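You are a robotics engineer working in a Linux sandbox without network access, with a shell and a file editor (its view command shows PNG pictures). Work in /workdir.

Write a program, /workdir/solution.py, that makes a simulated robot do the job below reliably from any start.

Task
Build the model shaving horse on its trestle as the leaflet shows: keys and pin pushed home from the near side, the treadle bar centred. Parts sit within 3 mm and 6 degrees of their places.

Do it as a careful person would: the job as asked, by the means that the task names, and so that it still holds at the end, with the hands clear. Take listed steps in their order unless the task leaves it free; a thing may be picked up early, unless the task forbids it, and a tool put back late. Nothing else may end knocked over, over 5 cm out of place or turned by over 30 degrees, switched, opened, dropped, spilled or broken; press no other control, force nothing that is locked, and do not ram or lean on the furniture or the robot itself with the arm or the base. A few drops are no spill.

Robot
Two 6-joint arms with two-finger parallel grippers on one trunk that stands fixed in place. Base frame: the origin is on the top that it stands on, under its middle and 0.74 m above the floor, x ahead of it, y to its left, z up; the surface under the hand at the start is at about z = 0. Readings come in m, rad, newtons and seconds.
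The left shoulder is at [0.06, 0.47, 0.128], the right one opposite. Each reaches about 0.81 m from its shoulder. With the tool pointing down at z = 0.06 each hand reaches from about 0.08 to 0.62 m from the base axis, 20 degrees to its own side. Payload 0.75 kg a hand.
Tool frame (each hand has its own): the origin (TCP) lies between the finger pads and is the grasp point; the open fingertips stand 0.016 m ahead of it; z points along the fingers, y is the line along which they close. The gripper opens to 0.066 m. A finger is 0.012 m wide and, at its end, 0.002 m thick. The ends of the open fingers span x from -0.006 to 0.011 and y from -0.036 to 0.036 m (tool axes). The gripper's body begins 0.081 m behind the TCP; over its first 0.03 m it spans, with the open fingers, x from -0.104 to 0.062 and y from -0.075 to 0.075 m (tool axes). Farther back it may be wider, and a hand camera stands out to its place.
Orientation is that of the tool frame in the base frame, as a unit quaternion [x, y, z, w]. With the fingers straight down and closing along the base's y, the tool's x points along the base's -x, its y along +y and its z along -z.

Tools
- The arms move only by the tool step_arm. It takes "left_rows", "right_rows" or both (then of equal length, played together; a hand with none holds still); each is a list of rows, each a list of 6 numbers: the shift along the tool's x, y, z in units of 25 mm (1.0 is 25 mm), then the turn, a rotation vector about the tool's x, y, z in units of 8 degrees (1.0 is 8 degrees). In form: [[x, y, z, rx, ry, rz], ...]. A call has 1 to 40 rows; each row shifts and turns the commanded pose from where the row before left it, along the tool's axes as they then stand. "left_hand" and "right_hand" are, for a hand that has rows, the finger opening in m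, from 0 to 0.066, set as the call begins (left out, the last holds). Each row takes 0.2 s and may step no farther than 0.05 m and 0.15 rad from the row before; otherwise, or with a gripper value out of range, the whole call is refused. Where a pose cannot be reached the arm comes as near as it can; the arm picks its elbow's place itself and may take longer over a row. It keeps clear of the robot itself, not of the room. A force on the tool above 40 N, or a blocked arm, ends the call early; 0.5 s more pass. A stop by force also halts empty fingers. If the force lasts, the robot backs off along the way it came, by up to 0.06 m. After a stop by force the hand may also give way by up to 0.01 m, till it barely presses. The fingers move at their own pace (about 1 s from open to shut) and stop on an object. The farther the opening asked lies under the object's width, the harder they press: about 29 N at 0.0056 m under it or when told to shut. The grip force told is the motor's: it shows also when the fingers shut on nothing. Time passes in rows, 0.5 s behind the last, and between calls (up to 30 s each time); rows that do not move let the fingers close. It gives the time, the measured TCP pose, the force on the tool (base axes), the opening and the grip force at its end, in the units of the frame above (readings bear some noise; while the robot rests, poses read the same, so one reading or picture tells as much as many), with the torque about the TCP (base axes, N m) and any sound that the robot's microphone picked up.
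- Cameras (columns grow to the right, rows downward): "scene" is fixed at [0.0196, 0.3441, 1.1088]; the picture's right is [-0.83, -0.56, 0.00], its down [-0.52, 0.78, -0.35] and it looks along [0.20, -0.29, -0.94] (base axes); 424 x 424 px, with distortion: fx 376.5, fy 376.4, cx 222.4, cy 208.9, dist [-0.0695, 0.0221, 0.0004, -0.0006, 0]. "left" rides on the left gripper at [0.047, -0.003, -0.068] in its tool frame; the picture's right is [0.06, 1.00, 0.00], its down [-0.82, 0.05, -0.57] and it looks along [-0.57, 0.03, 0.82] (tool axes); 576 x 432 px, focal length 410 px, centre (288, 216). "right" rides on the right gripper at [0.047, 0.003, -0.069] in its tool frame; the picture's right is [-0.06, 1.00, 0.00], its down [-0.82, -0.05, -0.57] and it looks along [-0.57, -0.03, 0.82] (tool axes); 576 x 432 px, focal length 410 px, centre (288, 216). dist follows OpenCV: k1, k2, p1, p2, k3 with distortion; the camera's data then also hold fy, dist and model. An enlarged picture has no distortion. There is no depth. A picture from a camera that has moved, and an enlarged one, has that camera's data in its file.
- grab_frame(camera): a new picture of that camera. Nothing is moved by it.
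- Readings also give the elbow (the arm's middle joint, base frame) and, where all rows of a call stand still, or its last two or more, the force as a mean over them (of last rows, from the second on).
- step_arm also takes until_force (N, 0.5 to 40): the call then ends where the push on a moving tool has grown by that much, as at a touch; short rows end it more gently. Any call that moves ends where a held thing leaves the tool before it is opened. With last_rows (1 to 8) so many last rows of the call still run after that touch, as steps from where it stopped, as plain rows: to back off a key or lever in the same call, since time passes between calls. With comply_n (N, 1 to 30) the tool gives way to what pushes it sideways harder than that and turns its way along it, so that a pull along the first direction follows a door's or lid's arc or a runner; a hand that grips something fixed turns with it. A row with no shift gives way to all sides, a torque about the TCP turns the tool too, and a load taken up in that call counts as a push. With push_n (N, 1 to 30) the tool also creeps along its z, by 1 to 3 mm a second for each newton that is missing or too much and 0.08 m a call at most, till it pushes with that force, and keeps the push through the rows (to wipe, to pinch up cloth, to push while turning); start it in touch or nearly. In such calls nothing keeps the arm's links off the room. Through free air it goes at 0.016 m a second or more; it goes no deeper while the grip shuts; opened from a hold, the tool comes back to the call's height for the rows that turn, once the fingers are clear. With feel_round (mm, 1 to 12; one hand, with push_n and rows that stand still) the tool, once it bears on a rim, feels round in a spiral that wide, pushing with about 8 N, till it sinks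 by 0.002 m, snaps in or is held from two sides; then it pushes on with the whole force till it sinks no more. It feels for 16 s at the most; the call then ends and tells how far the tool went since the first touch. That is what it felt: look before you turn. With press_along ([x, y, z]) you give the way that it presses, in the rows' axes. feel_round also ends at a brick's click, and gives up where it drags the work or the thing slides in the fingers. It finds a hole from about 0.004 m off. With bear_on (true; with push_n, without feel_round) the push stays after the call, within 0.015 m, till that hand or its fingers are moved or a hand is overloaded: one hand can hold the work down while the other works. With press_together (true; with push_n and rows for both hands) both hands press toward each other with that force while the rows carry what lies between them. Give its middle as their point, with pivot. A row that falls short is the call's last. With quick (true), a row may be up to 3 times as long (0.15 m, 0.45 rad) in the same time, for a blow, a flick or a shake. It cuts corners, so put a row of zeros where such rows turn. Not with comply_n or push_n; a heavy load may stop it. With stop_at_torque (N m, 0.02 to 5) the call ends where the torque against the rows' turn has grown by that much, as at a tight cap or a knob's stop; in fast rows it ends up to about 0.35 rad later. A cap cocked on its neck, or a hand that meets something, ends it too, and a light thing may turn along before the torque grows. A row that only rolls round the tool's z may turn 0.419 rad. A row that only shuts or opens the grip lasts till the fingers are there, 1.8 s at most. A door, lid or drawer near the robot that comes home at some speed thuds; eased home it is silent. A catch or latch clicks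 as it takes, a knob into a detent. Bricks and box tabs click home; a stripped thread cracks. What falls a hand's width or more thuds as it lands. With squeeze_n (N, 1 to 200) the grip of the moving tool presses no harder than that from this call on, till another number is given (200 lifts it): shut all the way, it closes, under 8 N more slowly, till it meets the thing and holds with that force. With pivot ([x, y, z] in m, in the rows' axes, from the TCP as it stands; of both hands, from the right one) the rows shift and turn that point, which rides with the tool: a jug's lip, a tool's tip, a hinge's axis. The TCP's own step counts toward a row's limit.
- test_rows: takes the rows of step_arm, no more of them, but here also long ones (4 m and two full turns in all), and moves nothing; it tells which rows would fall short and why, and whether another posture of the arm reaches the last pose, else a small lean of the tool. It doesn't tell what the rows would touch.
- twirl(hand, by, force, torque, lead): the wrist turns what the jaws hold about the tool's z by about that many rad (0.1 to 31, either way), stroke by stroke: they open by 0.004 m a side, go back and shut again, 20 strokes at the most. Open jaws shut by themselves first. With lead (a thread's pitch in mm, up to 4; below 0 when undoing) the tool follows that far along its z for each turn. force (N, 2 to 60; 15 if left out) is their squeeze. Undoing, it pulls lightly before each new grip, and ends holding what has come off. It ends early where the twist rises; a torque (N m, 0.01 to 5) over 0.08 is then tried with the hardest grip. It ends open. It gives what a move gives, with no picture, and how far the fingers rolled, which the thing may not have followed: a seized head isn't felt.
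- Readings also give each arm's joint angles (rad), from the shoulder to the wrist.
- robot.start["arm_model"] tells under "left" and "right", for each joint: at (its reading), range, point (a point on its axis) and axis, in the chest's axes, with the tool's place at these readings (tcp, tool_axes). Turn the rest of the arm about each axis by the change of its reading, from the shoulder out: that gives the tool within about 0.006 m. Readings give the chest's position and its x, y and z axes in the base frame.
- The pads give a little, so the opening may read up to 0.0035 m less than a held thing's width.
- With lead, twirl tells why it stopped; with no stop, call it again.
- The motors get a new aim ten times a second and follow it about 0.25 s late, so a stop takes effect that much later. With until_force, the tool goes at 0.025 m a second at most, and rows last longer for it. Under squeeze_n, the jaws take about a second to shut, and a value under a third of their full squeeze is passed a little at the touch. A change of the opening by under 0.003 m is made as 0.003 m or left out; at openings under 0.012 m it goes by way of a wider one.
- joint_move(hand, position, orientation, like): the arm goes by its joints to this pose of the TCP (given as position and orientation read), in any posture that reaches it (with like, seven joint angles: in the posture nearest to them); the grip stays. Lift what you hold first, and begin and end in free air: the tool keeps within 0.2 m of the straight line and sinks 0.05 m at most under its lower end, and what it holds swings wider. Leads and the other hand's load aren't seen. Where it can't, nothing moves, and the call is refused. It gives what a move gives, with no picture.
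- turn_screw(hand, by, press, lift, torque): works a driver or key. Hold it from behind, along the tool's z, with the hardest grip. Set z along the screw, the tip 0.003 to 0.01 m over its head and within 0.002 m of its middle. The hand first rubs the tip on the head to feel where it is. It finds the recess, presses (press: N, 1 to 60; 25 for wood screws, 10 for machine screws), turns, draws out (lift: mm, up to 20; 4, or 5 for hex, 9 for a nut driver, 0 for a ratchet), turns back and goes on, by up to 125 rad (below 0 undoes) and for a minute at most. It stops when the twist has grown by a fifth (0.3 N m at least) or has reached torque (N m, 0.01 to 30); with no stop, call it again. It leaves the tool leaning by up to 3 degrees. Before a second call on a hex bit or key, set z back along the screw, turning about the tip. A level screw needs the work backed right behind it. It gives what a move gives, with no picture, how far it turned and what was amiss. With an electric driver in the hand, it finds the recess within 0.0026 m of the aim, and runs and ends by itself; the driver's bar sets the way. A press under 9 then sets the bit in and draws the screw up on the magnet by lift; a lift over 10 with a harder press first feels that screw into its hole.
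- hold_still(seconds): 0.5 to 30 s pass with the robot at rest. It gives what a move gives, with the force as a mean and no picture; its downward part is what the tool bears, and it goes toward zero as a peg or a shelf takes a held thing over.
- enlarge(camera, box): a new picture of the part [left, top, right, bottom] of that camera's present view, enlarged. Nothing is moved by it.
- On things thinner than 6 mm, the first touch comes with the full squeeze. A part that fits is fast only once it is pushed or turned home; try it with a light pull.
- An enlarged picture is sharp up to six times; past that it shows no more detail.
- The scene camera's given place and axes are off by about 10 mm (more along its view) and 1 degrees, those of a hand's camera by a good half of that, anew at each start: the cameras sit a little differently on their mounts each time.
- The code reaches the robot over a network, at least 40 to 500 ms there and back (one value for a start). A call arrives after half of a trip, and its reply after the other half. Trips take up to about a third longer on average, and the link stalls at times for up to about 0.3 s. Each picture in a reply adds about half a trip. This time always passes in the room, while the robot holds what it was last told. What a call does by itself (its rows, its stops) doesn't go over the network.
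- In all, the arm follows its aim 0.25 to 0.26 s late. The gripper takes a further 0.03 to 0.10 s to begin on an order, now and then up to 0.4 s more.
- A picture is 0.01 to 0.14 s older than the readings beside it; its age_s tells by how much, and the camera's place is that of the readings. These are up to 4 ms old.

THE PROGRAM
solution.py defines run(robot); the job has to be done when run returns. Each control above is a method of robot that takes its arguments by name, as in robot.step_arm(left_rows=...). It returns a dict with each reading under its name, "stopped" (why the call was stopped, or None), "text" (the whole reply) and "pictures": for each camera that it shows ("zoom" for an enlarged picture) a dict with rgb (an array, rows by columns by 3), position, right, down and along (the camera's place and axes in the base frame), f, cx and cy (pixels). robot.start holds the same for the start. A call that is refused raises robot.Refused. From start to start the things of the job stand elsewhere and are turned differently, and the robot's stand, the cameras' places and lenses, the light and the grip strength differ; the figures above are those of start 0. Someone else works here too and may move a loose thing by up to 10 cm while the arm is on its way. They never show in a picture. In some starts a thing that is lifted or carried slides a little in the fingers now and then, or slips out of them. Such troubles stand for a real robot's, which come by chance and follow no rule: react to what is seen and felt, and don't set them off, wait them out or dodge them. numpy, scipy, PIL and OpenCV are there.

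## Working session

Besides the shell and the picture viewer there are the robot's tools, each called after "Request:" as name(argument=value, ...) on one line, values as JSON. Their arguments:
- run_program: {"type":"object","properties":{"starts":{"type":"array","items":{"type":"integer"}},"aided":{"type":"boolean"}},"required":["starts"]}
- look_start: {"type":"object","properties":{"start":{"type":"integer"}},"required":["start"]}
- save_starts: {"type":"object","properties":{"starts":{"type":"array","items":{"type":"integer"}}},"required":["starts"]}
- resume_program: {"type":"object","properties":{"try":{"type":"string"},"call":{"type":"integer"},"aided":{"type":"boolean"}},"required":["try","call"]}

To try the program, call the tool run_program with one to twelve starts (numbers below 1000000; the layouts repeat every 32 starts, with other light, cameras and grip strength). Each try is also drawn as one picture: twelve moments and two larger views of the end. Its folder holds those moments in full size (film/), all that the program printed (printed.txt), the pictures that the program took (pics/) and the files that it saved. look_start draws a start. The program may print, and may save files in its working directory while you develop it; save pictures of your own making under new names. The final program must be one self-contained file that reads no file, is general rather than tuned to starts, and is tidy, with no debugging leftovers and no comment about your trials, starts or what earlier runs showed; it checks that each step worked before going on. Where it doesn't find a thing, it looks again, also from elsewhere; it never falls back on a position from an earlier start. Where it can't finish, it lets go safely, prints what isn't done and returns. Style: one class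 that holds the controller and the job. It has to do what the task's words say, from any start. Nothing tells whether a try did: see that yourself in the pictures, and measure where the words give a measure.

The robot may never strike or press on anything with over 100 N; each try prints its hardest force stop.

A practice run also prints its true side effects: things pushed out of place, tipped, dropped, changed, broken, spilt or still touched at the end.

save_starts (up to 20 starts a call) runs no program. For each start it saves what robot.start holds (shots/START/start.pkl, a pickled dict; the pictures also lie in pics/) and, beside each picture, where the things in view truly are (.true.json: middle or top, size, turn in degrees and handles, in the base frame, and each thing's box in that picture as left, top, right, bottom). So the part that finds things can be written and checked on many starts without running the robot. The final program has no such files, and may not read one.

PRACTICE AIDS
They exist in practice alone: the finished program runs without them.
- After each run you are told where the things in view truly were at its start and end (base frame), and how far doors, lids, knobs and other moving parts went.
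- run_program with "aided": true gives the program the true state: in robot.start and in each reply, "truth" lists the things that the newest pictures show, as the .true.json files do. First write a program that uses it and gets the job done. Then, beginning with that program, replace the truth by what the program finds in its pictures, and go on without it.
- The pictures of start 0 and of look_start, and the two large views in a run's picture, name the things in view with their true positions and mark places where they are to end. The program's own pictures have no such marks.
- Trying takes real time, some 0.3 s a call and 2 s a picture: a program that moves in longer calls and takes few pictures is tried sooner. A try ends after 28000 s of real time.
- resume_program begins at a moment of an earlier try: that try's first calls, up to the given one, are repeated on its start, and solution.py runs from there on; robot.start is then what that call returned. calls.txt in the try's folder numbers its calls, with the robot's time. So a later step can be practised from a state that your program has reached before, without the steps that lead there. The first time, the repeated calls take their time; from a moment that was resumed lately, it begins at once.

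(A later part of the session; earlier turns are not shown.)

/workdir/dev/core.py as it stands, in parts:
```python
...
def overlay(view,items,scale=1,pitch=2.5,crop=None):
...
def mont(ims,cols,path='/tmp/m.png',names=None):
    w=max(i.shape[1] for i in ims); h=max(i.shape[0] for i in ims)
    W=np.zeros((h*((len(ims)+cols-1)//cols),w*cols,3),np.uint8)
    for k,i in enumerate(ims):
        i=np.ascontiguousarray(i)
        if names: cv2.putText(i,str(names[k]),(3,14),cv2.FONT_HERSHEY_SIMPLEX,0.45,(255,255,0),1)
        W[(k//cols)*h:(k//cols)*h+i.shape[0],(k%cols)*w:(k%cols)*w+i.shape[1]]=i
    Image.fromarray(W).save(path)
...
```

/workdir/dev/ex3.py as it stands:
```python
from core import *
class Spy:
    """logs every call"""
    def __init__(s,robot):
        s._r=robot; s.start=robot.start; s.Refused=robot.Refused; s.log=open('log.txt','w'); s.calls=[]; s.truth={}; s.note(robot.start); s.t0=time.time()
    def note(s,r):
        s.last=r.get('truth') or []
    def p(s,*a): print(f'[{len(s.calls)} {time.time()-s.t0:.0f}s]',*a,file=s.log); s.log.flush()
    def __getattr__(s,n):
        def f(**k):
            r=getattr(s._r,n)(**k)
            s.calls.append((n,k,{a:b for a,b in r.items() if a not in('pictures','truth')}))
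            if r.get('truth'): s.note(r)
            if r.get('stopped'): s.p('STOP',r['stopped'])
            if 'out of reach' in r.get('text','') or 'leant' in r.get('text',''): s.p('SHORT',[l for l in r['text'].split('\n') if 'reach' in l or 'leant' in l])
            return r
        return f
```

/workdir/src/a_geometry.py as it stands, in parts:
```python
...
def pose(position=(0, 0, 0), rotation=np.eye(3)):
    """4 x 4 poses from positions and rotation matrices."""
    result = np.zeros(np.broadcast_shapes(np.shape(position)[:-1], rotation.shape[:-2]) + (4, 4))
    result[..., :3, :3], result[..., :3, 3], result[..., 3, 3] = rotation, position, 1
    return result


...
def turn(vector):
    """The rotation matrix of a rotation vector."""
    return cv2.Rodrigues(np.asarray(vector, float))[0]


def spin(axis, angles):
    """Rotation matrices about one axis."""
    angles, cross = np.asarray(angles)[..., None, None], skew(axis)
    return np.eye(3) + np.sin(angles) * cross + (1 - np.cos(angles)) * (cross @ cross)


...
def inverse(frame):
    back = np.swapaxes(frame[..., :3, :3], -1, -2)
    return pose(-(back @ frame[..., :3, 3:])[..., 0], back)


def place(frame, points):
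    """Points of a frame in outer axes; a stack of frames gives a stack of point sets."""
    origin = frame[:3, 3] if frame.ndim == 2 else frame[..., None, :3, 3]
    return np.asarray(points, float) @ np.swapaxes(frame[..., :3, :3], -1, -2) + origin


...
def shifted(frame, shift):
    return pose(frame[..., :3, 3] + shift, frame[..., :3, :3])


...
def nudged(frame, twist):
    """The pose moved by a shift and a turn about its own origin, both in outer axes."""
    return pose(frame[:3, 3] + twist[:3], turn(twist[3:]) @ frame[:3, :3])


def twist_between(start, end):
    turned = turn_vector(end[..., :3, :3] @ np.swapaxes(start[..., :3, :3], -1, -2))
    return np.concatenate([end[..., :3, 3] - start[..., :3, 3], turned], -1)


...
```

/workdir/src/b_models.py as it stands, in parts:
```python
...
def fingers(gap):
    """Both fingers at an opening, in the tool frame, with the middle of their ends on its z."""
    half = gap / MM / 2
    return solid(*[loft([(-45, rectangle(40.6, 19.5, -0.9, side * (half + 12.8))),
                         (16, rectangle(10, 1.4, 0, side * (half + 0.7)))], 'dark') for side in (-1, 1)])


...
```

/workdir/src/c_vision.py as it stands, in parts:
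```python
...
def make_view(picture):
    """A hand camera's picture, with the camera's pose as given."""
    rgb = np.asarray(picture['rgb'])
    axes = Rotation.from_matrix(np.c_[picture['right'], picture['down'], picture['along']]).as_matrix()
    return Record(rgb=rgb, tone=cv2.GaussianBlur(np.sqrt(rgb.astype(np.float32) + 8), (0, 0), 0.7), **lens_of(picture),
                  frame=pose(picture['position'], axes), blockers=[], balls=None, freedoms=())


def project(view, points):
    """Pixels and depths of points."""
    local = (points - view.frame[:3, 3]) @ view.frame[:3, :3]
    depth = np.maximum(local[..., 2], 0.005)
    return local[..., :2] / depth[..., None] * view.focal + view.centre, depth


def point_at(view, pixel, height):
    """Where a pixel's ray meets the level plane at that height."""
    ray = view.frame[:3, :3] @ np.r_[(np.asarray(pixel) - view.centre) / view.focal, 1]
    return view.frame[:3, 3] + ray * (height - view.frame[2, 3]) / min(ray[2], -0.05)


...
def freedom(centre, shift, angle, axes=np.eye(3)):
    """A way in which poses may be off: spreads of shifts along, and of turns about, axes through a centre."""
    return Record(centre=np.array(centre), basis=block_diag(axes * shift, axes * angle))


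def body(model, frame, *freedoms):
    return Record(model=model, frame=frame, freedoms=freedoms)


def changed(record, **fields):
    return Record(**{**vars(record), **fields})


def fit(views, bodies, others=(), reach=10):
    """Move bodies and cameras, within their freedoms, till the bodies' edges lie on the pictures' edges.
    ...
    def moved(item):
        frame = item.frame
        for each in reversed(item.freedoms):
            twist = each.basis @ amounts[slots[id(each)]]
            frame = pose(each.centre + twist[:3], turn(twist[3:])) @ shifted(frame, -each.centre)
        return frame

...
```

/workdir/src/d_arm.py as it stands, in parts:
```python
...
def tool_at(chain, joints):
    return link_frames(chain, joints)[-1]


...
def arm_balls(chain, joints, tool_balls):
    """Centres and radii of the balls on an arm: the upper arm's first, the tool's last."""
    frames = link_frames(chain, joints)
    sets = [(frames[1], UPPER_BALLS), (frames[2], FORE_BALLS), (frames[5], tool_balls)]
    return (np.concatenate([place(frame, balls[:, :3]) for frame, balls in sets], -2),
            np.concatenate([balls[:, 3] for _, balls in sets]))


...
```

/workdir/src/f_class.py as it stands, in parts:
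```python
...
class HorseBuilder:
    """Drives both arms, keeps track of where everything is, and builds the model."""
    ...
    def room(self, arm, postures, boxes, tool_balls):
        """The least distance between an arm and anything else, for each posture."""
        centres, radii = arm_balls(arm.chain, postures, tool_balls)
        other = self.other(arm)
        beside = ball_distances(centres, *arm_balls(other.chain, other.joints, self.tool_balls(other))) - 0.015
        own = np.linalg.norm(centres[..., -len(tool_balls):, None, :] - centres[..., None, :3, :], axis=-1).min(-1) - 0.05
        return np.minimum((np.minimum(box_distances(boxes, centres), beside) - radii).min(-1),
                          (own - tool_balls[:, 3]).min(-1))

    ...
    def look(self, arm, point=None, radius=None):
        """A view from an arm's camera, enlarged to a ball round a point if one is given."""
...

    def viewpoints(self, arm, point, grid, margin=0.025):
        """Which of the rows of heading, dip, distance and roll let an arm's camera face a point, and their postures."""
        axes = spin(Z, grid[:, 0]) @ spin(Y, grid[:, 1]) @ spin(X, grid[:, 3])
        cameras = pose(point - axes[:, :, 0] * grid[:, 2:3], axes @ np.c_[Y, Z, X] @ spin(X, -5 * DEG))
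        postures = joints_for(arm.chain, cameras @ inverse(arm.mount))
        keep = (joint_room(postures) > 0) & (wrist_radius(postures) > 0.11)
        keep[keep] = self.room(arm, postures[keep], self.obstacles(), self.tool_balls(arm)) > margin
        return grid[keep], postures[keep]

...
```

Request:
run_program(starts=[36,50,57,63,48,45,59,52], aided=true)

```text
start 36: the program ran to its end; ended at 181 s after 66 calls; force stops 0; side effects: none; picture: runs/017_start36/film.png
truly, at the start (base frame, m): model trestle middle [0.352, 0.024, 0.064], turned -99.0 degrees; cherry riser middle [0.65, 0.325, 0.015], turned -148.0 degrees; cherry riser middle [0.62, 0.449, 0.045], turned 14.0 degrees; slotted bridge middle [0.4, 0.367, 0.01], turned -74.0 degrees; maple lever middle [0.584, 0.208, 0.105], turned -58.0 degrees; walnut horse head middle [0.19, -0.075, 0.011], turned -129.0 degrees; brass pivot pin middle [0.329, -0.221, 0.016], turned -90.0 degrees; walnut treadle bar middle [0.332, -0.263, 0.016], turned -90.0 degrees; tapered walnut key middle [0.389, -0.311, 0.005], turned -14.0 degrees; tapered walnut key middle [0.434, -0.392, 0.005], turned 29.0 degrees; tapered walnut key middle [0.175, -0.391, 0.005], turned 32.0 degrees; cherry seat board middle [0.47, -0.292, 0.007], turned -89.0 degrees; green leather seat pad middle [0.197, 0.374, 0.008], turned 59.0 degrees; pin rest middle [0.332, -0.305, 0.007], turned -90.0 degrees; leaflet middle [0.638, -0.165, 0.133], turned -90.0 degrees; slotted block middle [0.553, 0.259, 0.012], turned -58.0 degrees
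truly, at the end (base frame, m): model trestle middle [0.352, 0.024, 0.064], turned -99.0 degrees; cherry riser middle [0.65, 0.325, 0.015], turned -148.0 degrees; cherry riser middle [0.62, 0.449, 0.045], turned 14.0 degrees; slotted bridge middle [0.4, 0.367, 0.01], turned -74.0 degrees; maple lever middle [0.584, 0.208, 0.105], turned -58.0 degrees; walnut horse head middle [0.19, -0.075, 0.011], turned -129.0 degrees; brass pivot pin middle [0.329, -0.221, 0.016], turned -90.0 degrees; walnut treadle bar middle [0.332, -0.263, 0.016], turned -90.0 degrees; tapered walnut key middle [0.389, -0.311, 0.005], turned -14.0 degrees; tapered walnut key middle [0.434, -0.392, 0.005], turned 29.0 degrees; tapered walnut key middle [0.175, -0.391, 0.005], turned 32.0 degrees; cherry seat board middle [0.47, -0.292, 0.007], turned -89.0 degrees; green leather seat pad middle [0.197, 0.374, 0.008], turned 59.0 degrees; pin rest middle [0.332, -0.305, 0.007], turned -90.0 degrees; slotted block middle [0.553, 0.259, 0.012], turned -58.0 degrees; paint carton middle [0.319, -0.655, 0.01], turned -86.0 degrees
truly, parts that move: tan card box left front ear turns from 90 (shut) to 0 (open) degrees: -0 at the start, -0 to -0 on the way, -0 at the end; tan card box inner wall turns from 90 (shut) to 0 (open) degrees: -0 at the start, -0 to -0 on the way, -0 at the end

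start 50: the program ran to its end; ended at 188 s after 66 calls; force stops 0; side effects: none; picture: runs/017_start50/film.png
truly, at the start (base frame, m): model trestle middle [0.37, 0.039, 0.064], turned -88.0 degrees; cherry riser middle [0.438, 0.574, 0.045], turned -108.0 degrees; cherry riser middle [0.172, 0.214, 0.045], turned 141.0 degrees; slotted bridge middle [0.334, 0.388, 0.01], turned -158.0 degrees; maple lever middle [0.539, 0.292, 0.105], turned -108.0 degrees; walnut horse head middle [0.461, -0.349, 0.011], turned 33.0 degrees; brass pivot pin middle [0.349, -0.204, 0.016], turned -91.0 degrees; walnut treadle bar middle [0.352, -0.247, 0.016], turned -91.0 degrees; tapered walnut key middle [0.351, -0.289, 0.017], turned -91.0 degrees; tapered walnut key middle [0.376, -0.367, 0.015], turned 75.0 degrees; cherry seat board middle [0.143, -0.299, 0.007], turned 137.0 degrees; green leather seat pad middle [0.231, 0.124, 0.008], turned 39.0 degrees; pin rest middle [0.351, -0.289, 0.007], turned -91.0 degrees; leaflet middle [0.622, -0.117, 0.133], turned -92.0 degrees; slotted block middle [0.557, 0.349, 0.012], turned -108.0 degrees
truly, at the end (base frame, m): model trestle middle [0.37, 0.039, 0.064], turned -88.0 degrees; cherry riser middle [0.172, 0.214, 0.045], turned 141.0 degrees; slotted bridge middle [0.334, 0.388, 0.01], turned -158.0 degrees; maple lever middle [0.539, 0.292, 0.105], turned -108.0 degrees; walnut horse head middle [0.461, -0.349, 0.011], turned 33.0 degrees; brass pivot pin middle [0.349, -0.204, 0.016], turned -91.0 degrees; walnut treadle bar middle [0.352, -0.247, 0.016], turned -91.0 degrees; tapered walnut key middle [0.351, -0.289, 0.017], turned -91.0 degrees; tapered walnut key middle [0.376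, -0.367, 0.015], turned 75.0 degrees; tapered walnut key middle [0.276, -0.468, 0.005], turned -122.0 degrees; cherry seat board middle [0.143, -0.299, 0.007], turned 137.0 degrees; green leather seat pad middle [0.231, 0.124, 0.008], turned 39.0 degrees; pin rest middle [0.351, -0.289, 0.007], turned -91.0 degrees; slotted block middle [0.557, 0.349, 0.012], turned -108.0 degrees; paint carton middle [0.319, -0.655, 0.01], turned -86.0 degrees
truly, parts that move: tan card box left front ear turns from 90 (shut) to 0 (open) degrees: -0 at the start, -0 to -0 on the way, -0 at the end; tan card box inner wall turns from 90 (shut) to 0 (open) degrees: -0 at the start, -0 to -0 on the way, -0 at the end

start 57: the program crashed; ended at 5 s after 3 calls; force stops 0; side effects: none; picture: runs/017_start57/film.png
truly, at the start (base frame, m): model trestle middle [0.288, 0.026, 0.064], turned 105.0 degrees; cherry riser middle [0.272, 0.353, 0.025], turned 1.0 degrees; cherry riser middle [0.097, 0.049, 0.045], turned 141.0 degrees; slotted bridge middle [0.235, 0.423, 0.01], turned -86.0 degrees; maple lever middle [0.343, 0.298, 0.105], turned -101.0 degrees; walnut horse head middle [0.083, -0.112, 0.011], turned 104.0 degrees; brass pivot pin middle [0.229, -0.221, 0.016], turned -90.0 degrees; walnut treadle bar middle [0.232, -0.263, 0.016], turned -90.0 degrees; tapered walnut key middle [0.295, -0.306, 0.005], turned -46.0 degrees; tapered walnut key middle [0.397, -0.345, 0.005], turned 135.0 degrees; cherry seat board middle [0.018, -0.32, 0.007], turned 82.0 degrees; green leather seat pad middle [0.089, 0.305, 0.008], turned 72.0 degrees; leaflet middle [0.541, -0.208, 0.133], turned -89.0 degrees; slotted block middle [0.354, 0.357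, 0.012], turned -101.0 degrees; pin rest middle [0.232, -0.305, 0.007], turned -90.0 degrees
truly, at the end (base frame, m): model trestle middle [0.288, 0.026, 0.064], turned 105.0 degrees; cherry riser middle [0.272, 0.353, 0.025], turned 1.0 degrees; cherry riser middle [0.097, 0.049, 0.045], turned 141.0 degrees; slotted bridge middle [0.235, 0.423, 0.01], turned -86.0 degrees; maple lever middle [0.343, 0.298, 0.105], turned -101.0 degrees; walnut horse head middle [0.083, -0.112, 0.011], turned 104.0 degrees; brass pivot pin middle [0.229, -0.221, 0.016], turned -90.0 degrees; walnut treadle bar middle [0.232, -0.263, 0.016], turned -90.0 degrees; tapered walnut key middle [0.295, -0.306, 0.005], turned -46.0 degrees; tapered walnut key middle [0.397, -0.345, 0.005], turned 135.0 degrees; cherry seat board middle [0.018, -0.32, 0.007], turned 82.0 degrees; green leather seat pad middle [0.089, 0.305, 0.008], turned 72.0 degrees; leaflet middle [0.541, -0.208, 0.133], turned -89.0 degrees; pin rest middle [0.232, -0.305, 0.007], turned -90.0 degrees; slotted block middle [0.354, 0.357, 0.012], turned -101.0 degrees
Traceback (most recent call last):
  File "solution.py", line 11, in run
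    up=shifted(e.tool(a),Z*0.07); e.follow(a,line_of(a.joints,e.posture(a,up),0.05))
                                             ~~~~~~~^^^^^^^^^^^^^^^^^^^^^^^^^^^^^^^
  File "solution_all", line 582, in line_of
ValueError: cannot convert float NaN to integer

start 63: the program ran to its end; ended at 162 s after 65 calls; force stops 0; side effects: none; picture: runs/017_start63/film.png
truly, at the start (base frame, m): model trestle middle [0.421, 0.038, 0.064], turned 79.0 degrees; cherry riser middle [0.219, 0.333, 0.045], turned 49.0 degrees; cherry riser middle [0.573, 0.27, 0.045], turned 39.0 degrees; slotted bridge middle [0.328, 0.41, 0.01], turned -82.0 degrees; maple lever middle [0.439, 0.305, 0.105], turned -83.0 degrees; walnut horse head middle [0.398, -0.26, 0.011], turned -159.0 degrees; brass pivot pin middle [0.197, -0.106, 0.016], turned -88.0 degrees; walnut treadle bar middle [0.202, -0.148, 0.016], turned -88.0 degrees; tapered walnut key middle [0.204, -0.189, 0.017], turned -88.0 degrees; tapered walnut key middle [0.334, -0.397, 0.005], turned 126.0 degrees; tapered walnut key middle [0.452, -0.467, 0.005], turned 61.0 degrees; cherry seat board middle [0.438, -0.356, 0.007], turned -89.0 degrees; green leather seat pad middle [0.261, 0.039, 0.008], turned 8.0 degrees; pin rest middle [0.204, -0.189, 0.007], turned -88.0 degrees; slotted block middle [0.432, 0.364, 0.012], turned -83.0 degrees; leaflet middle [0.647, -0.174, 0.133], turned -90.0 degrees
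truly, at the end (base frame, m): model trestle middle [0.421, 0.038, 0.064], turned 79.0 degrees; cherry riser middle [0.219, 0.333, 0.045], turned 49.0 degrees; cherry riser middle [0.573, 0.27, 0.045], turned 39.0 degrees; slotted bridge middle [0.328, 0.41, 0.01], turned -82.0 degrees; maple lever middle [0.439, 0.305, 0.105], turned -83.0 degrees; walnut horse head middle [0.398, -0.26, 0.011], turned -159.0 degrees; brass pivot pin middle [0.197, -0.106, 0.016], turned -88.0 degrees; walnut treadle bar middle [0.202, -0.148, 0.016], turned -88.0 degrees; tapered walnut key middle [0.204, -0.189, 0.017], turned -88.0 degrees; tapered walnut key middle [0.334, -0.397, 0.005], turned 126.0 degrees; tapered walnut key middle [0.452, -0.467, 0.005], turned 61.0 degrees; cherry seat board middle [0.438, -0.356, 0.007], turned -89.0 degrees; green leather seat pad middle [0.261, 0.039, 0.008], turned 8.0 degrees; slotted block middle [0.432, 0.364, 0.012], turned -83.0 degrees; pin rest middle [0.204, -0.189, 0.007], turned -88.0 degrees; paint carton middle [0.319, -0.655, 0.01], turned -86.0 degrees
truly, parts that move: tan card box left front ear turns from 90 (shut) to 0 (open) degrees: -0 at the start, -0 to -0 on the way, -0 at the end; tan card box inner wall turns from 90 (shut) to 0 (open) degrees: -0 at the start, -0 to -0 on the way, -0 at the end

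start 48: the program ran to its end; ended at 175 s after 65 calls; force stops 0; side effects: none; picture: runs/017_start48/film.png
truly, at the start (base frame, m): model trestle middle [0.241, 0.021, 0.064], turned -89.0 degrees; cherry riser middle [0.452, 0.329, 0.045], turned 35.0 degrees; slotted bridge middle [0.488, 0.154, 0.01], turned -89.0 degrees; maple lever middle [0.322, 0.281, 0.105], turned -82.0 degrees; walnut horse head middle [0.306, -0.348, 0.011], turned -76.0 degrees; brass pivot pin middle [0.214, -0.218, 0.016], turned -87.0 degrees; walnut treadle bar middle [0.22, -0.259, 0.016], turned -87.0 degrees; tapered walnut key middle [0.225, -0.343, 0.017], turned -87.0 degrees; tapered walnut key middle [0.342, -0.445, 0.005], turned -150.0 degrees; cherry seat board middle [0.21, -0.512, 0.007], turned 7.0 degrees; green leather seat pad middle [0.093, 0.174, 0.008], turned -115.0 degrees; leaflet middle [0.512, -0.232, 0.133], turned -82.0 degrees; pin rest middle [0.222, -0.301, 0.007], turned -87.0 degrees; slotted block middle [0.314, 0.34, 0.012], turned -82.0 degrees
truly, at the end (base frame, m): model trestle middle [0.241, 0.021, 0.064], turned -89.0 degrees; cherry riser middle [0.452, 0.329, 0.045], turned 35.0 degrees; cherry riser middle [0.209, 0.414, 0.045], turned 65.0 degrees; slotted bridge middle [0.488, 0.154, 0.01], turned -89.0 degrees; maple lever middle [0.322, 0.281, 0.105], turned -82.0 degrees; walnut horse head middle [0.306, -0.348, 0.011], turned -76.0 degrees; brass pivot pin middle [0.214, -0.218, 0.016], turned -87.0 degrees; walnut treadle bar middle [0.22, -0.259, 0.016], turned -87.0 degrees; tapered walnut key middle [0.075, -0.256, 0.005], turned -9.0 degrees; tapered walnut key middle [0.225, -0.343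, 0.017], turned -87.0 degrees; tapered walnut key middle [0.342, -0.445, 0.005], turned -150.0 degrees; cherry seat board middle [0.21, -0.512, 0.007], turned 7.0 degrees; green leather seat pad middle [0.093, 0.174, 0.008], turned -115.0 degrees; slotted block middle [0.314, 0.34, 0.012], turned -82.0 degrees; leaflet middle [0.512, -0.232, 0.133], turned -82.0 degrees; pin rest middle [0.222, -0.301, 0.007], turned -87.0 degrees

start 45: the program ran to its end; ended at 178 s after 66 calls; force stops 0; side effects: none; picture: runs/017_start45/film.png
truly, at the start (base frame, m): model trestle middle [0.336, -0.009, 0.064], turned -95.0 degrees; cherry riser middle [0.134, 0.069, 0.045], turned -137.0 degrees; cherry riser middle [0.515, 0.183, 0.045], turned -129.0 degrees; slotted bridge middle [0.247, 0.386, 0.01], turned -78.0 degrees; maple lever middle [0.379, 0.314, 0.105], turned -95.0 degrees; walnut horse head middle [0.146, -0.169, 0.011], turned -171.0 degrees; brass pivot pin middle [0.284, -0.296, 0.016], turned -89.0 degrees; walnut treadle bar middle [0.288, -0.338, 0.016], turned -89.0 degrees; tapered walnut key middle [0.393, -0.258, 0.005], turned -45.0 degrees; tapered walnut key middle [0.289, -0.422, 0.017], turned -89.0 degrees; tapered walnut key middle [0.406, -0.354, 0.005], turned -160.0 degrees; cherry seat board middle [0.138, -0.312, 0.007], turned -163.0 degrees; green leather seat pad middle [0.094, 0.263, 0.008], turned 78.0 degrees; pin rest middle [0.288, -0.38, 0.007], turned -89.0 degrees; leaflet middle [0.581, -0.115, 0.133], turned -91.0 degrees; slotted block middle [0.385, 0.373, 0.012], turned -95.0 degrees
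truly, at the end (base frame, m): model trestle middle [0.336, -0.009, 0.064], turned -95.0 degrees; cherry riser middle [0.134, 0.069, 0.045], turned -137.0 degrees; cherry riser middle [0.515, 0.183, 0.045], turned -129.0 degrees; slotted bridge middle [0.247, 0.386, 0.01], turned -78.0 degrees; maple lever middle [0.379, 0.314, 0.105], turned -95.0 degrees; walnut horse head middle [0.146, -0.169, 0.011], turned -171.0 degrees; brass pivot pin middle [0.284, -0.296, 0.016], turned -89.0 degrees; walnut treadle bar middle [0.288, -0.338, 0.016], turned -89.0 degrees; tapered walnut key middle [0.393, -0.258, 0.005], turned -45.0 degrees; tapered walnut key middle [0.289, -0.422, 0.017], turned -89.0 degrees; tapered walnut key middle [0.406, -0.354, 0.005], turned -160.0 degrees; cherry seat board middle [0.138, -0.312, 0.007], turned -163.0 degrees; green leather seat pad middle [0.094, 0.263, 0.008], turned 78.0 degrees; slotted block middle [0.385, 0.373, 0.012], turned -95.0 degrees; pin rest middle [0.288, -0.38, 0.007], turned -89.0 degrees; leaflet middle [0.581, -0.115, 0.133], turned -91.0 degrees

start 59: the program ran to its end; ended at 179 s after 66 calls; force stops 0; side effects: none; picture: runs/017_start59/film.png
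truly, at the start (base frame, m): model trestle middle [0.298, 0.024, 0.064], turned -87.0 degrees; cherry riser middle [0.605, 0.177, 0.045], turned -4.0 degrees; cherry riser middle [0.112, 0.108, 0.045], turned 23.0 degrees; slotted bridge middle [0.288, 0.362, 0.01], turned -96.0 degrees; maple lever middle [0.402, 0.352, 0.105], turned -101.0 degrees; walnut horse head middle [0.391, -0.485, 0.011], turned -104.0 degrees; brass pivot pin middle [0.279, -0.221, 0.016], turned -90.0 degrees; walnut treadle bar middle [0.282, -0.263, 0.016], turned -90.0 degrees; tapered walnut key middle [0.128, -0.286, 0.005], turned 155.0 degrees; tapered walnut key middle [0.363, -0.393, 0.005], turned -114.0 degrees; tapered walnut key middle [0.269, -0.379, 0.017], turned 53.0 degrees; cherry seat board middle [0.447, -0.372, 0.007], turned 163.0 degrees; green leather seat pad middle [0.063, 0.215, 0.008], turned -114.0 degrees; leaflet middle [0.529, -0.075, 0.133], turned -92.0 degrees; pin rest middle [0.282, -0.305, 0.007], turned -90.0 degrees; slotted block middle [0.414, 0.411, 0.012], turned -101.0 degrees
truly, at the end (base frame, m): model trestle middle [0.298, 0.024, 0.064], turned -87.0 degrees; cherry riser middle [0.605, 0.177, 0.045], turned -4.0 degrees; cherry riser middle [0.112, 0.108, 0.045], turned 23.0 degrees; slotted bridge middle [0.288, 0.362, 0.01], turned -96.0 degrees; maple lever middle [0.402, 0.352, 0.105], turned -101.0 degrees; walnut horse head middle [0.391, -0.485, 0.011], turned -104.0 degrees; brass pivot pin middle [0.279, -0.221, 0.016], turned -90.0 degrees; walnut treadle bar middle [0.282, -0.263, 0.016], turned -90.0 degrees; tapered walnut key middle [0.128, -0.286, 0.005], turned 155.0 degrees; tapered walnut key middle [0.363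, -0.393, 0.005], turned -114.0 degrees; tapered walnut key middle [0.269, -0.379, 0.017], turned 53.0 degrees; cherry seat board middle [0.447, -0.372, 0.007], turned 163.0 degrees; green leather seat pad middle [0.063, 0.215, 0.008], turned -114.0 degrees; slotted block middle [0.414, 0.411, 0.012], turned -101.0 degrees; pin rest middle [0.282, -0.305, 0.007], turned -90.0 degrees; paint carton middle [0.269, -0.655, 0.01], turned -86.0 degrees

start 52: the program ran to its end; ended at 172 s after 66 calls; force stops 0; side effects: none; picture: runs/017_start52/film.png
truly, at the start (base frame, m): model trestle middle [0.276, -0.027, 0.064], turned -91.0 degrees; cherry riser middle [0.4, -0.013, 0.045], turned -116.0 degrees; cherry riser middle [0.119, 0.177, 0.045], turned -14.0 degrees; slotted bridge middle [0.274, 0.406, 0.01], turned 91.0 degrees; maple lever middle [0.414, 0.286, 0.105], turned -91.0 degrees; walnut horse head middle [0.42, -0.528, 0.011], turned -158.0 degrees; brass pivot pin middle [0.164, -0.28, 0.016], turned -54.0 degrees; walnut treadle bar middle [0.191, -0.312, 0.016], turned -54.0 degrees; tapered walnut key middle [0.423, -0.303, 0.005], turned -97.0 degrees; tapered walnut key middle [0.33, -0.46, 0.005], turned 43.0 degrees; cherry seat board middle [0.428, -0.388, 0.007], turned -1.0 degrees; green leather seat pad middle [0.51, 0.105, 0.008], turned 4.0 degrees; leaflet middle [0.585, -0.21, 0.133], turned -93.0 degrees; pin rest middle [0.215, -0.346, 0.007], turned -54.0 degrees; slotted block middle [0.415, 0.346, 0.012], turned -91.0 degrees
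truly, at the end (base frame, m): model trestle middle [0.276, -0.027, 0.064], turned -91.0 degrees; cherry riser middle [0.4, -0.013, 0.045], turned -116.0 degrees; cherry riser middle [0.119, 0.177, 0.045], turned -14.0 degrees; slotted bridge middle [0.274, 0.406, 0.01], turned 91.0 degrees; maple lever middle [0.414, 0.286, 0.105], turned -91.0 degrees; walnut horse head middle [0.42, -0.528, 0.011], turned -158.0 degrees; brass pivot pin middle [0.164, -0.28, 0.016], turned -54.0 degrees; walnut treadle bar middle [0.191, -0.312, 0.016], turned -54.0 degrees; tapered walnut key middle [0.215, -0.346, 0.017], turned -54.0 degrees; tapered walnut key middle [0.423, -0.303, 0.005], turned -97.0 degrees; tapered walnut key middle [0.33, -0.46, 0.005], turned 43.0 degrees; cherry seat board middle [0.428, -0.388, 0.007], turned -1.0 degrees; green leather seat pad middle [0.51, 0.105, 0.008], turned 4.0 degrees; slotted block middle [0.415, 0.346, 0.012], turned -91.0 degrees; pin rest middle [0.215, -0.346, 0.007], turned -54.0 degrees; leaflet middle [0.585, -0.21, 0.133], turned -93.0 degrees
truly, parts that move: tan card box inner wall turns from 90 (shut) to 0 (open) degrees: -0 at the start, -0 to -0 on the way, -0 at the end
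```

```bash
cd /workdir; cat >> dev/ex3.py <<'E'
def load_survey(n):
    d=pickle.load(open(glob.glob(f'/workdir/runs/*_start{n}/survey.pkl')[-1],'rb'))
    class R: start=d['start']
    e=HorseBuilder(R); th={}
    views=[]
    for s in d['shots']:
        for a,q,g in zip(e.arms,s['q'],s['gap']): a.joints,a.gap=q,g
        a=e.arms[HANDS.index(s['arm'])]
        R.grab_frame=staticmethod(lambda camera: dict(pictures={camera:dict(d['start']['pictures'][camera],rgb=s['rgb'])}))
        v=e.look(a); v.tag=s['tag']; v.gap=a.gap; v.qs=s['q']; v.gaps=s['gap']; views.append(v)
        for t in s['truth']:
            if 'size' in t: th[t['name']+str(t['centre'])]=t
    return e,views,list(th.values())
E
cat > /tmp/v.py <<'E'
import sys; sys.path.insert(0,'/workdir/dev')
from ex3 import *
e,V,T=load_survey(36)
mont([cv2.resize(v.rgb,None,fx=0.6,fy=0.6,interpolation=cv2.INTER_AREA) for v in V if v.tag!='finger' or v.gap<0.02],6)
E
timeout 100 python3 /tmp/v.py; grep -h -E "STOP|SHORT|False" runs/017*/log.txt
```

```text
[3 2s] SHORT ['left hand out of reach, approached as far as the arm can: row 13 (row 13: joint 5 at its end (1 is at the shoulder); short by 0.005 m and 0.0 rad)']
[3 1s] SHORT ['left hand out of reach, approached as far as the arm can: row 12 (row 12: joint 5 at its end (1 is at the shoulder); short by 0.006 m and 0.0 rad)']
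```

View /tmp/m.png

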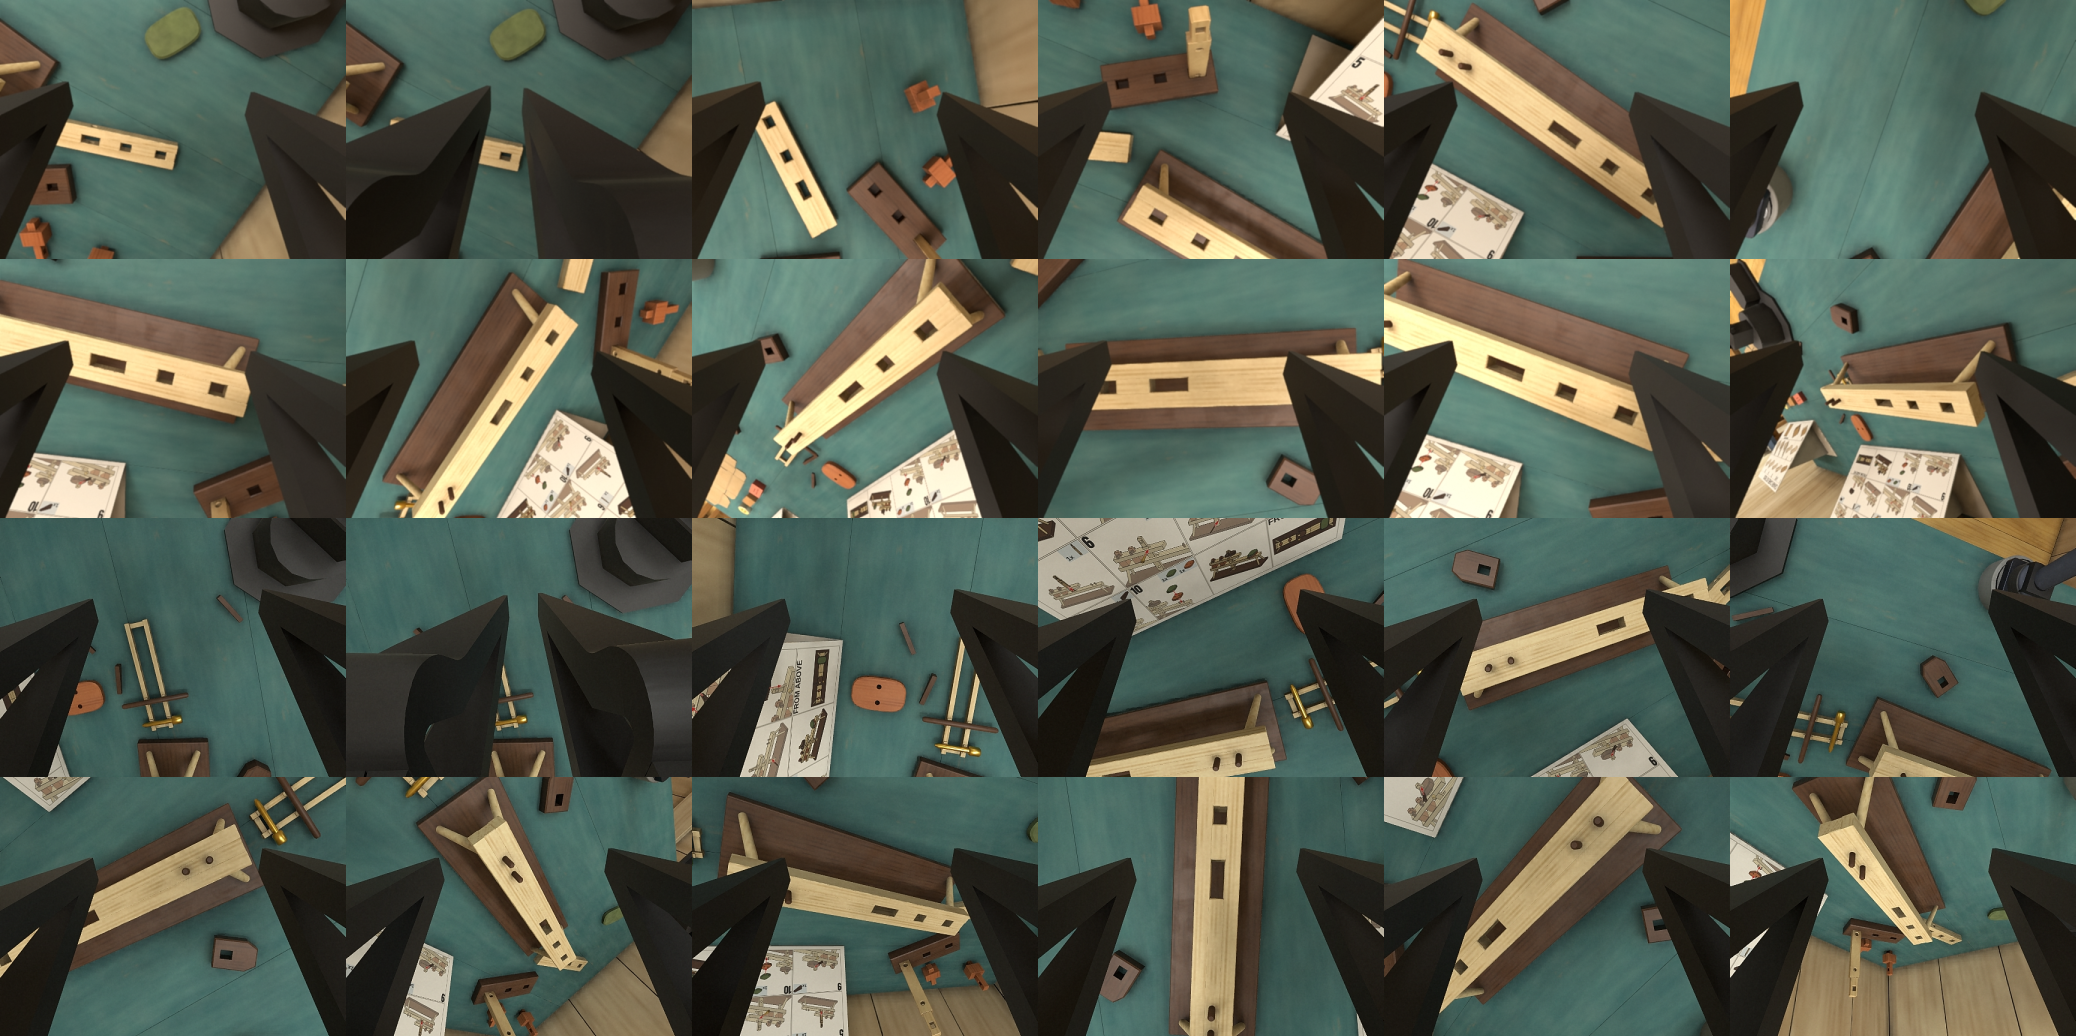

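```bash
cd /workdir; cat > src/c_vision2.py <<'E'


# ---------------------------------------------------------------- finding things by colour and outline

# Each stuff's colour against the table's (logs of red over green, of blue over green and of green), and its spreads.
STUFFS = {'table': ((0, 0, -0.1), (0.14, 0.08, 0.45)), 'maple': ((0.6, -0.4, 0.6), (0.13, 0.12, 0.35)),
          'cherry': ((1.05, -0.5, 0), (0.16, 0.14, 0.35)), 'walnut': ((0.8, -0.22, -0.45), (0.16, 0.1, 0.35)),
          'brass': ((0.75, -1.2, 0.2), (0.18, 0.3, 0.5)), 'leather': ((0.35, -0.52, -0.06), (0.1, 0.12, 0.25)),
          'dark': ((0.41, -0.06, -0.9), (0.13, 0.1, 0.45)), 'paper': ((0.5, -0.08, 0.7), (0.12, 0.09, 0.3))}


def log_colours(view):
    red, green, blue = cv2.split(np.log(cv2.GaussianBlur(view.rgb.astype(np.float32), (0, 0), 0.8) + 6))
    return cv2.merge([red - green, blue - green, green])


def table_colour(views):
    """The commonest colour in some views of the table."""
    colours = np.concatenate([log_colours(view)[::6, ::6].reshape(-1, 3) for view in views])
    return np.median(colours[colours[:, 0] < np.percentile(colours[:, 0], 40)], 0)


def stuff_shares(view, table):
    """How likely each pixel is to show each stuff."""
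    colours = log_colours(view) - table.astype(np.float32)
    odds = {stuff: np.exp(-0.5 * np.square((colours - np.float32(mean)) / np.float32(spread)).sum(2)) / np.prod(spread)
            for stuff, (mean, spread) in STUFFS.items()}
    total = sum(odds.values()) + 0.05
    return {stuff: (each / total).astype(np.float32) for stuff, each in odds.items()}


def scaled(view, scale, corner=(0, 0), size=None):
    """The lens of a view's picture when it is scaled and then cut from a corner."""
    return changed(view, focal=view.focal * scale, centre=(view.centre + 0.5) * scale - 0.5 - corner,
                   size=view.size * scale if size is None else size)


def sketch(view, model, frame):
    """A picture of a model in which each pixel holds the number of its stuff, from one on."""
    canvas = np.zeros(view.size[::-1], np.uint8)
    for piece in model.pieces:
        if piece.stuff:
            pixels = np.clip(project(view, place(frame, piece.rings.reshape(-1, 3)))[0], -3000, 3000)
            cv2.fillConvexPoly(canvas, cv2.convexHull((pixels * 16).astype(np.int32)),
                               1 + list(STUFFS).index(piece.stuff), shift=4)
    return canvas


def grown(mask, by):
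    return cv2.dilate(mask.astype(np.uint8), cv2.getStructuringElement(cv2.MORPH_ELLIPSE, (2 * by + 1,) * 2)) > 0


def evidence(view, solids):
    """For each stuff, where a view shows it and where it shows something else; what solids cover is left out."""
    covered = np.zeros(view.size[::-1], bool)
    for model, frame in [*solids, *view.blockers]:
        covered |= sketch(view, model, frame) > 0
    free = 1 - np.float32(grown(covered, 3))
    known = free * (1 - view.shares['dark'])
    return {stuff: cv2.merge([share * free, known - share * free]) for stuff, share in view.shares.items()}


def match_outline(view, signs, model, frames, slack):
    """Slide a model's outline, in each of some poses at one place, over a view's evidence.

    Gives for each pose the share of its area that is borne out, and where it then stands.
    """
    middle = place(frames, model.middle[None])[:, 0].mean(0)
    pixel, depth = project(view, middle)
    scale = min(1.0, 30 * depth / (model.radius * view.focal))
    half, slide = 44, int(slack * view.focal * scale / depth) + 1
    corner = np.round((pixel + 0.5) * scale) - half
    small = scaled(view, scale, corner, (2 * half, 2 * half))
    stuffs = {piece.stuff for piece in model.pieces} - {None}
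    cut = np.c_[np.eye(2), slide - corner]
    patches = {stuff: cv2.warpAffine(cv2.resize(signs[stuff], None, fx=scale, fy=scale, interpolation=cv2.INTER_AREA),
                                     cut, (2 * (half + slide),) * 2) for stuff in stuffs}
    own = sum(patch[..., 0] for patch in patches.values())
    results = []
    for frame in frames:
        drawn = sketch(small, model, frame)
        scores = -0.7 * cv2.matchTemplate(own, np.float32(grown(drawn, 4) & ~grown(drawn, 1)), cv2.TM_CCORR)
        for stuff, patch in patches.items():
            scores += cv2.matchTemplate(patch[..., 0] - patch[..., 1],
                                        np.float32(drawn == 1 + list(STUFFS).index(stuff)), cv2.TM_CCORR)
        _, score, _, where = cv2.minMaxLoc(scores)
        start = place(frame, model.middle)
        end = point_at(view, project(view, start)[0] + (np.array(where) - slide) / scale, start[2])
        results.append((score / max(np.count_nonzero(drawn), 1), shifted(frame, end - start)))
    return results


def turned_about_middle(model, frame, angles):
    middle = place(frame, model.middle)
    return pose(middle, spin(Z, angles)) @ shifted(frame, -middle)


def best_outline(view, signs, model, frame, slack, swing=np.pi):
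    """The score and pose of the best match of a model near a pose, turned about the upright by up to a swing."""
    for step in (9 * DEG, 3 * DEG):
        frames = turned_about_middle(model, frame, np.arange(-swing, swing + 1e-6, step))
        score, frame = max(match_outline(view, signs, model, frames, slack), key=lambda result: result[0])
        slack, swing = 0.3 * slack, 9 * DEG
    return score, frame


def lens_freedom(view, shift, angle):
    return freedom(view.frame[:3, 3], shift, angle)


def best_fit(views, model, frame, freedoms, tries, random, others=(), reach=10):
    """The best of several fits of one model that begin at poses strewn within its freedoms."""
    results = []
    for attempt in range(tries):
        start = frame
        for each in freedoms if attempt else ():
            start = displaced(start, each, 0.6 * random.normal(size=6))
        results.append(fit(views, [body(model, start, *freedoms)], others, reach))
    return max(results, key=lambda result: result.hits.sum() * result.shares[0])
E
python3 - <<'E'
p='/workdir/src/c_vision.py'; s=open(p).read()
s=s.replace('''def body(model''','''def displaced(frame, way, amounts):
    twist = way.basis @ amounts
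    return pose(way.centre + twist[:3], turn(twist[3:])) @ shifted(frame, -way.centre)


def body(model''',1)
s=s.replace('''            twist = each.basis @ amounts[slots[id(each)]]
            frame = pose(each.centre + twist[:3], turn(twist[3:])) @ shifted(frame, -each.centre)
''','''            frame = displaced(frame, each, amounts[slots[id(each)]])
''')
open(p,'w').write(s)
p='/workdir/src/f_class.py'; s=open(p).read()
old=s[s.index("        other = self.other(arm)\n        return changed(make_view"):s.index("    def viewpoints")]
new='''        return self.placed(changed(make_view(picture), arm=arm, arms=[changed(each) for each in self.arms]))

    def placed(self, view):
        """A view with its camera and both hands where the arms' models put them when it was taken."""
        then = [changed(each, chain=arm.chain) for each, arm in zip(view.arms, self.arms)]
        own, other = then if view.arm is self.arms[0] else then[::-1]
        return changed(view, frame=self.tool(own) @ view.arm.mount, joints=own.joints,
                       blockers=[(fingers(each.gap), self.tool(each)) for each in then],
                       balls=arm_balls(other.chain, other.joints, HAND_BALLS))

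'''
s=s.replace(old,new)
s+='''
    # ------------------------------------------------------------ getting to know the arms and the room

    def find_mount(self, arm, views):
        """Measure where a camera sits from the open fingers, which are all that stays put in its pictures."""
        view = changed(views[0], tone=np.mean([each.tone for each in views], 0), frame=arm.mount, blockers=[], balls=None)
        model, loose = fingers(WIDE_OPEN), lens_freedom(view, 5 * MM, 0.6 * DEG)
        tool = best_fit([view], model, np.eye(4), [loose], 30, self.random, reach=16).frames[0]
        arm.mount = inverse(tool) @ arm.mount

    def sight_trestle(self, view, frame, tries):
        """Measure where a view's camera is with regard to the trestle, which is near a pose; tells how well."""
        loose = lens_freedom(view, 10 * MM, 2 * DEG)
        result = best_fit([view], TRESTLE.model, frame, [loose], tries, self.random, reach=12)
        seen = inverse(result.frames[0]) @ view.frame
        noise = np.diag([0.7 * MM] * 3 + [0.2 * DEG] * 3) ** 2
        return Record(view=view, camera=seen, hits=result.hits.sum(), share=result.shares[0],
                      weights=np.linalg.cholesky(np.linalg.inv(result.covariances[0] + noise)).T)

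    def calibrate(self, sightings):
        """Fit both arms' small errors, and the trestle's place, to where the cameras were seen to be."""
        spreads = np.repeat([3 * MM, 1.5 * DEG, 1.5 * DEG, 1.5 * DEG, 3 * MM, 2 * DEG], 3)
        start = self.trestle.frame

        def misses(values):
            self.trestle.frame = nudged(start, np.array([*values[:2] * 0.05, 0, 0, 0, values[2] * 0.2]))
            parts = [values]
            for arm, errors in zip(self.arms, values[3:].reshape(2, -1) * spreads):
                arm.chain = changed(arm.drawn, base=nudged(arm.drawn.base, errors[:6]), offsets=errors[6:12],
                                    flange=nudged(at(x=3.3), errors[12:]))
                own = [each for each in sightings if each.view.arm is arm]
                if own:
                    cameras = tool_at(arm.chain, np.array([each.view.joints for each in own])) @ arm.mount
                    twists = twist_between(cameras, self.trestle.frame @ np.array([each.camera for each in own]))
                    parts += [each.weights @ twist for each, twist in zip(own, twists)]
            return np.concatenate(parts)

        return misses(least_squares(misses, np.zeros(39), loss='soft_l1', f_scale=2, max_nfev=30).x)[39:]
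'''
open(p,'w').write(s)
E
cat > /tmp/v.py <<'E'
import sys; sys.path.insert(0,'/workdir/dev')
from ex3 import *
ims=[]
for n in (36,50,63,48,45,59,52):
    e,V,T=load_survey(n); V=[v for v in V if v.tag!='finger']
    for a in e.arms:
        t=time.time(); m0=a.mount
        own=[v for v in V if v.arm is a]
        e.find_mount(a,[v for v in own if v.tag=='survey'])
        print(n,a.name,twist_between(m0,a.mount)*np.repeat([1000,1/DEG],3),table_colour(own),round(time.time()-t,1))
        v=changed(own[0],frame=a.mount,blockers=[],balls=None,rgb=np.clip(np.mean([x.rgb for x in own[:5]],0)*1.6,0,255).astype(np.uint8))
        ims.append(overlay(v,[(fingers(0.066),np.eye(4))],pitch=1.5)[90:])
mont([cv2.resize(i,None,fx=0.7,fy=0.7,interpolation=cv2.INTER_AREA) for i in ims],4)
E
timeout 300 python3 /tmp/v.py
```

```text
36 left [ 1.8414  2.6867  3.939  -0.6088 -0.237  -0.5073] [-0.2927 -0.096   4.7944] 0.3
36 right [-1.9716 -0.4387 -5.6003  0.0823 -0.0527 -0.2362] [-0.3575 -0.0673  4.6305] 0.3
50 left [-1.319  -0.644   5.4555  0.3694  0.0794  0.0712] [-0.3123 -0.1194  4.7847] 0.3
50 right [ 4.2027  1.2404 -7.9849 -0.1399 -0.1273  0.0712] [-0.3084 -0.1238  4.8595] 0.3
63 left [ 2.3242 -5.6057 -1.655   0.092  -0.1919  0.3651] [-0.3366 -0.0901  4.6599] 0.3
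63 right [ 1.5687 -9.1724  9.9493  0.5195 -0.2019 -1.2961] [-0.3284 -0.0851  4.4751] 0.3
48 left [  8.7016  -0.8201 -10.2963   0.3133  -0.1726  -0.1215] [-0.2811 -0.0786  4.7951] 0.3
48 right [-3.513  -2.1603 -3.3817 -0.2925 -0.4268  0.84  ] [-0.4317  0.0061  4.6198] 0.3
45 left [-2.2613  1.7431  1.8876 -0.4504 -0.029  -0.0429] [-0.264  -0.1216  4.5946] 0.3
45 right [-5.9175  2.759   4.6682 -0.2797 -0.9546  0.0166] [-0.2822 -0.0787  4.6895] 0.3
59 left [-2.0896  3.659  -3.9202 -0.2173 -0.3552 -0.953 ] [-0.2939 -0.1036  4.6752] 0.3
59 right [ 4.9868 -3.8928 -2.9142 -0.041   0.7324  0.4168] [-0.2936 -0.0622  4.6816] 0.3
52 left [ 0.5015 -0.0059  1.4488 -0.0317 -0.3374 -0.3565] [-0.2634 -0.1146  4.6626] 0.3
52 right [ 2.2037 -2.8798 -0.9837  0.6193 -0.3171  0.6909] [-0.2831 -0.0695  4.5668] 0.3
```

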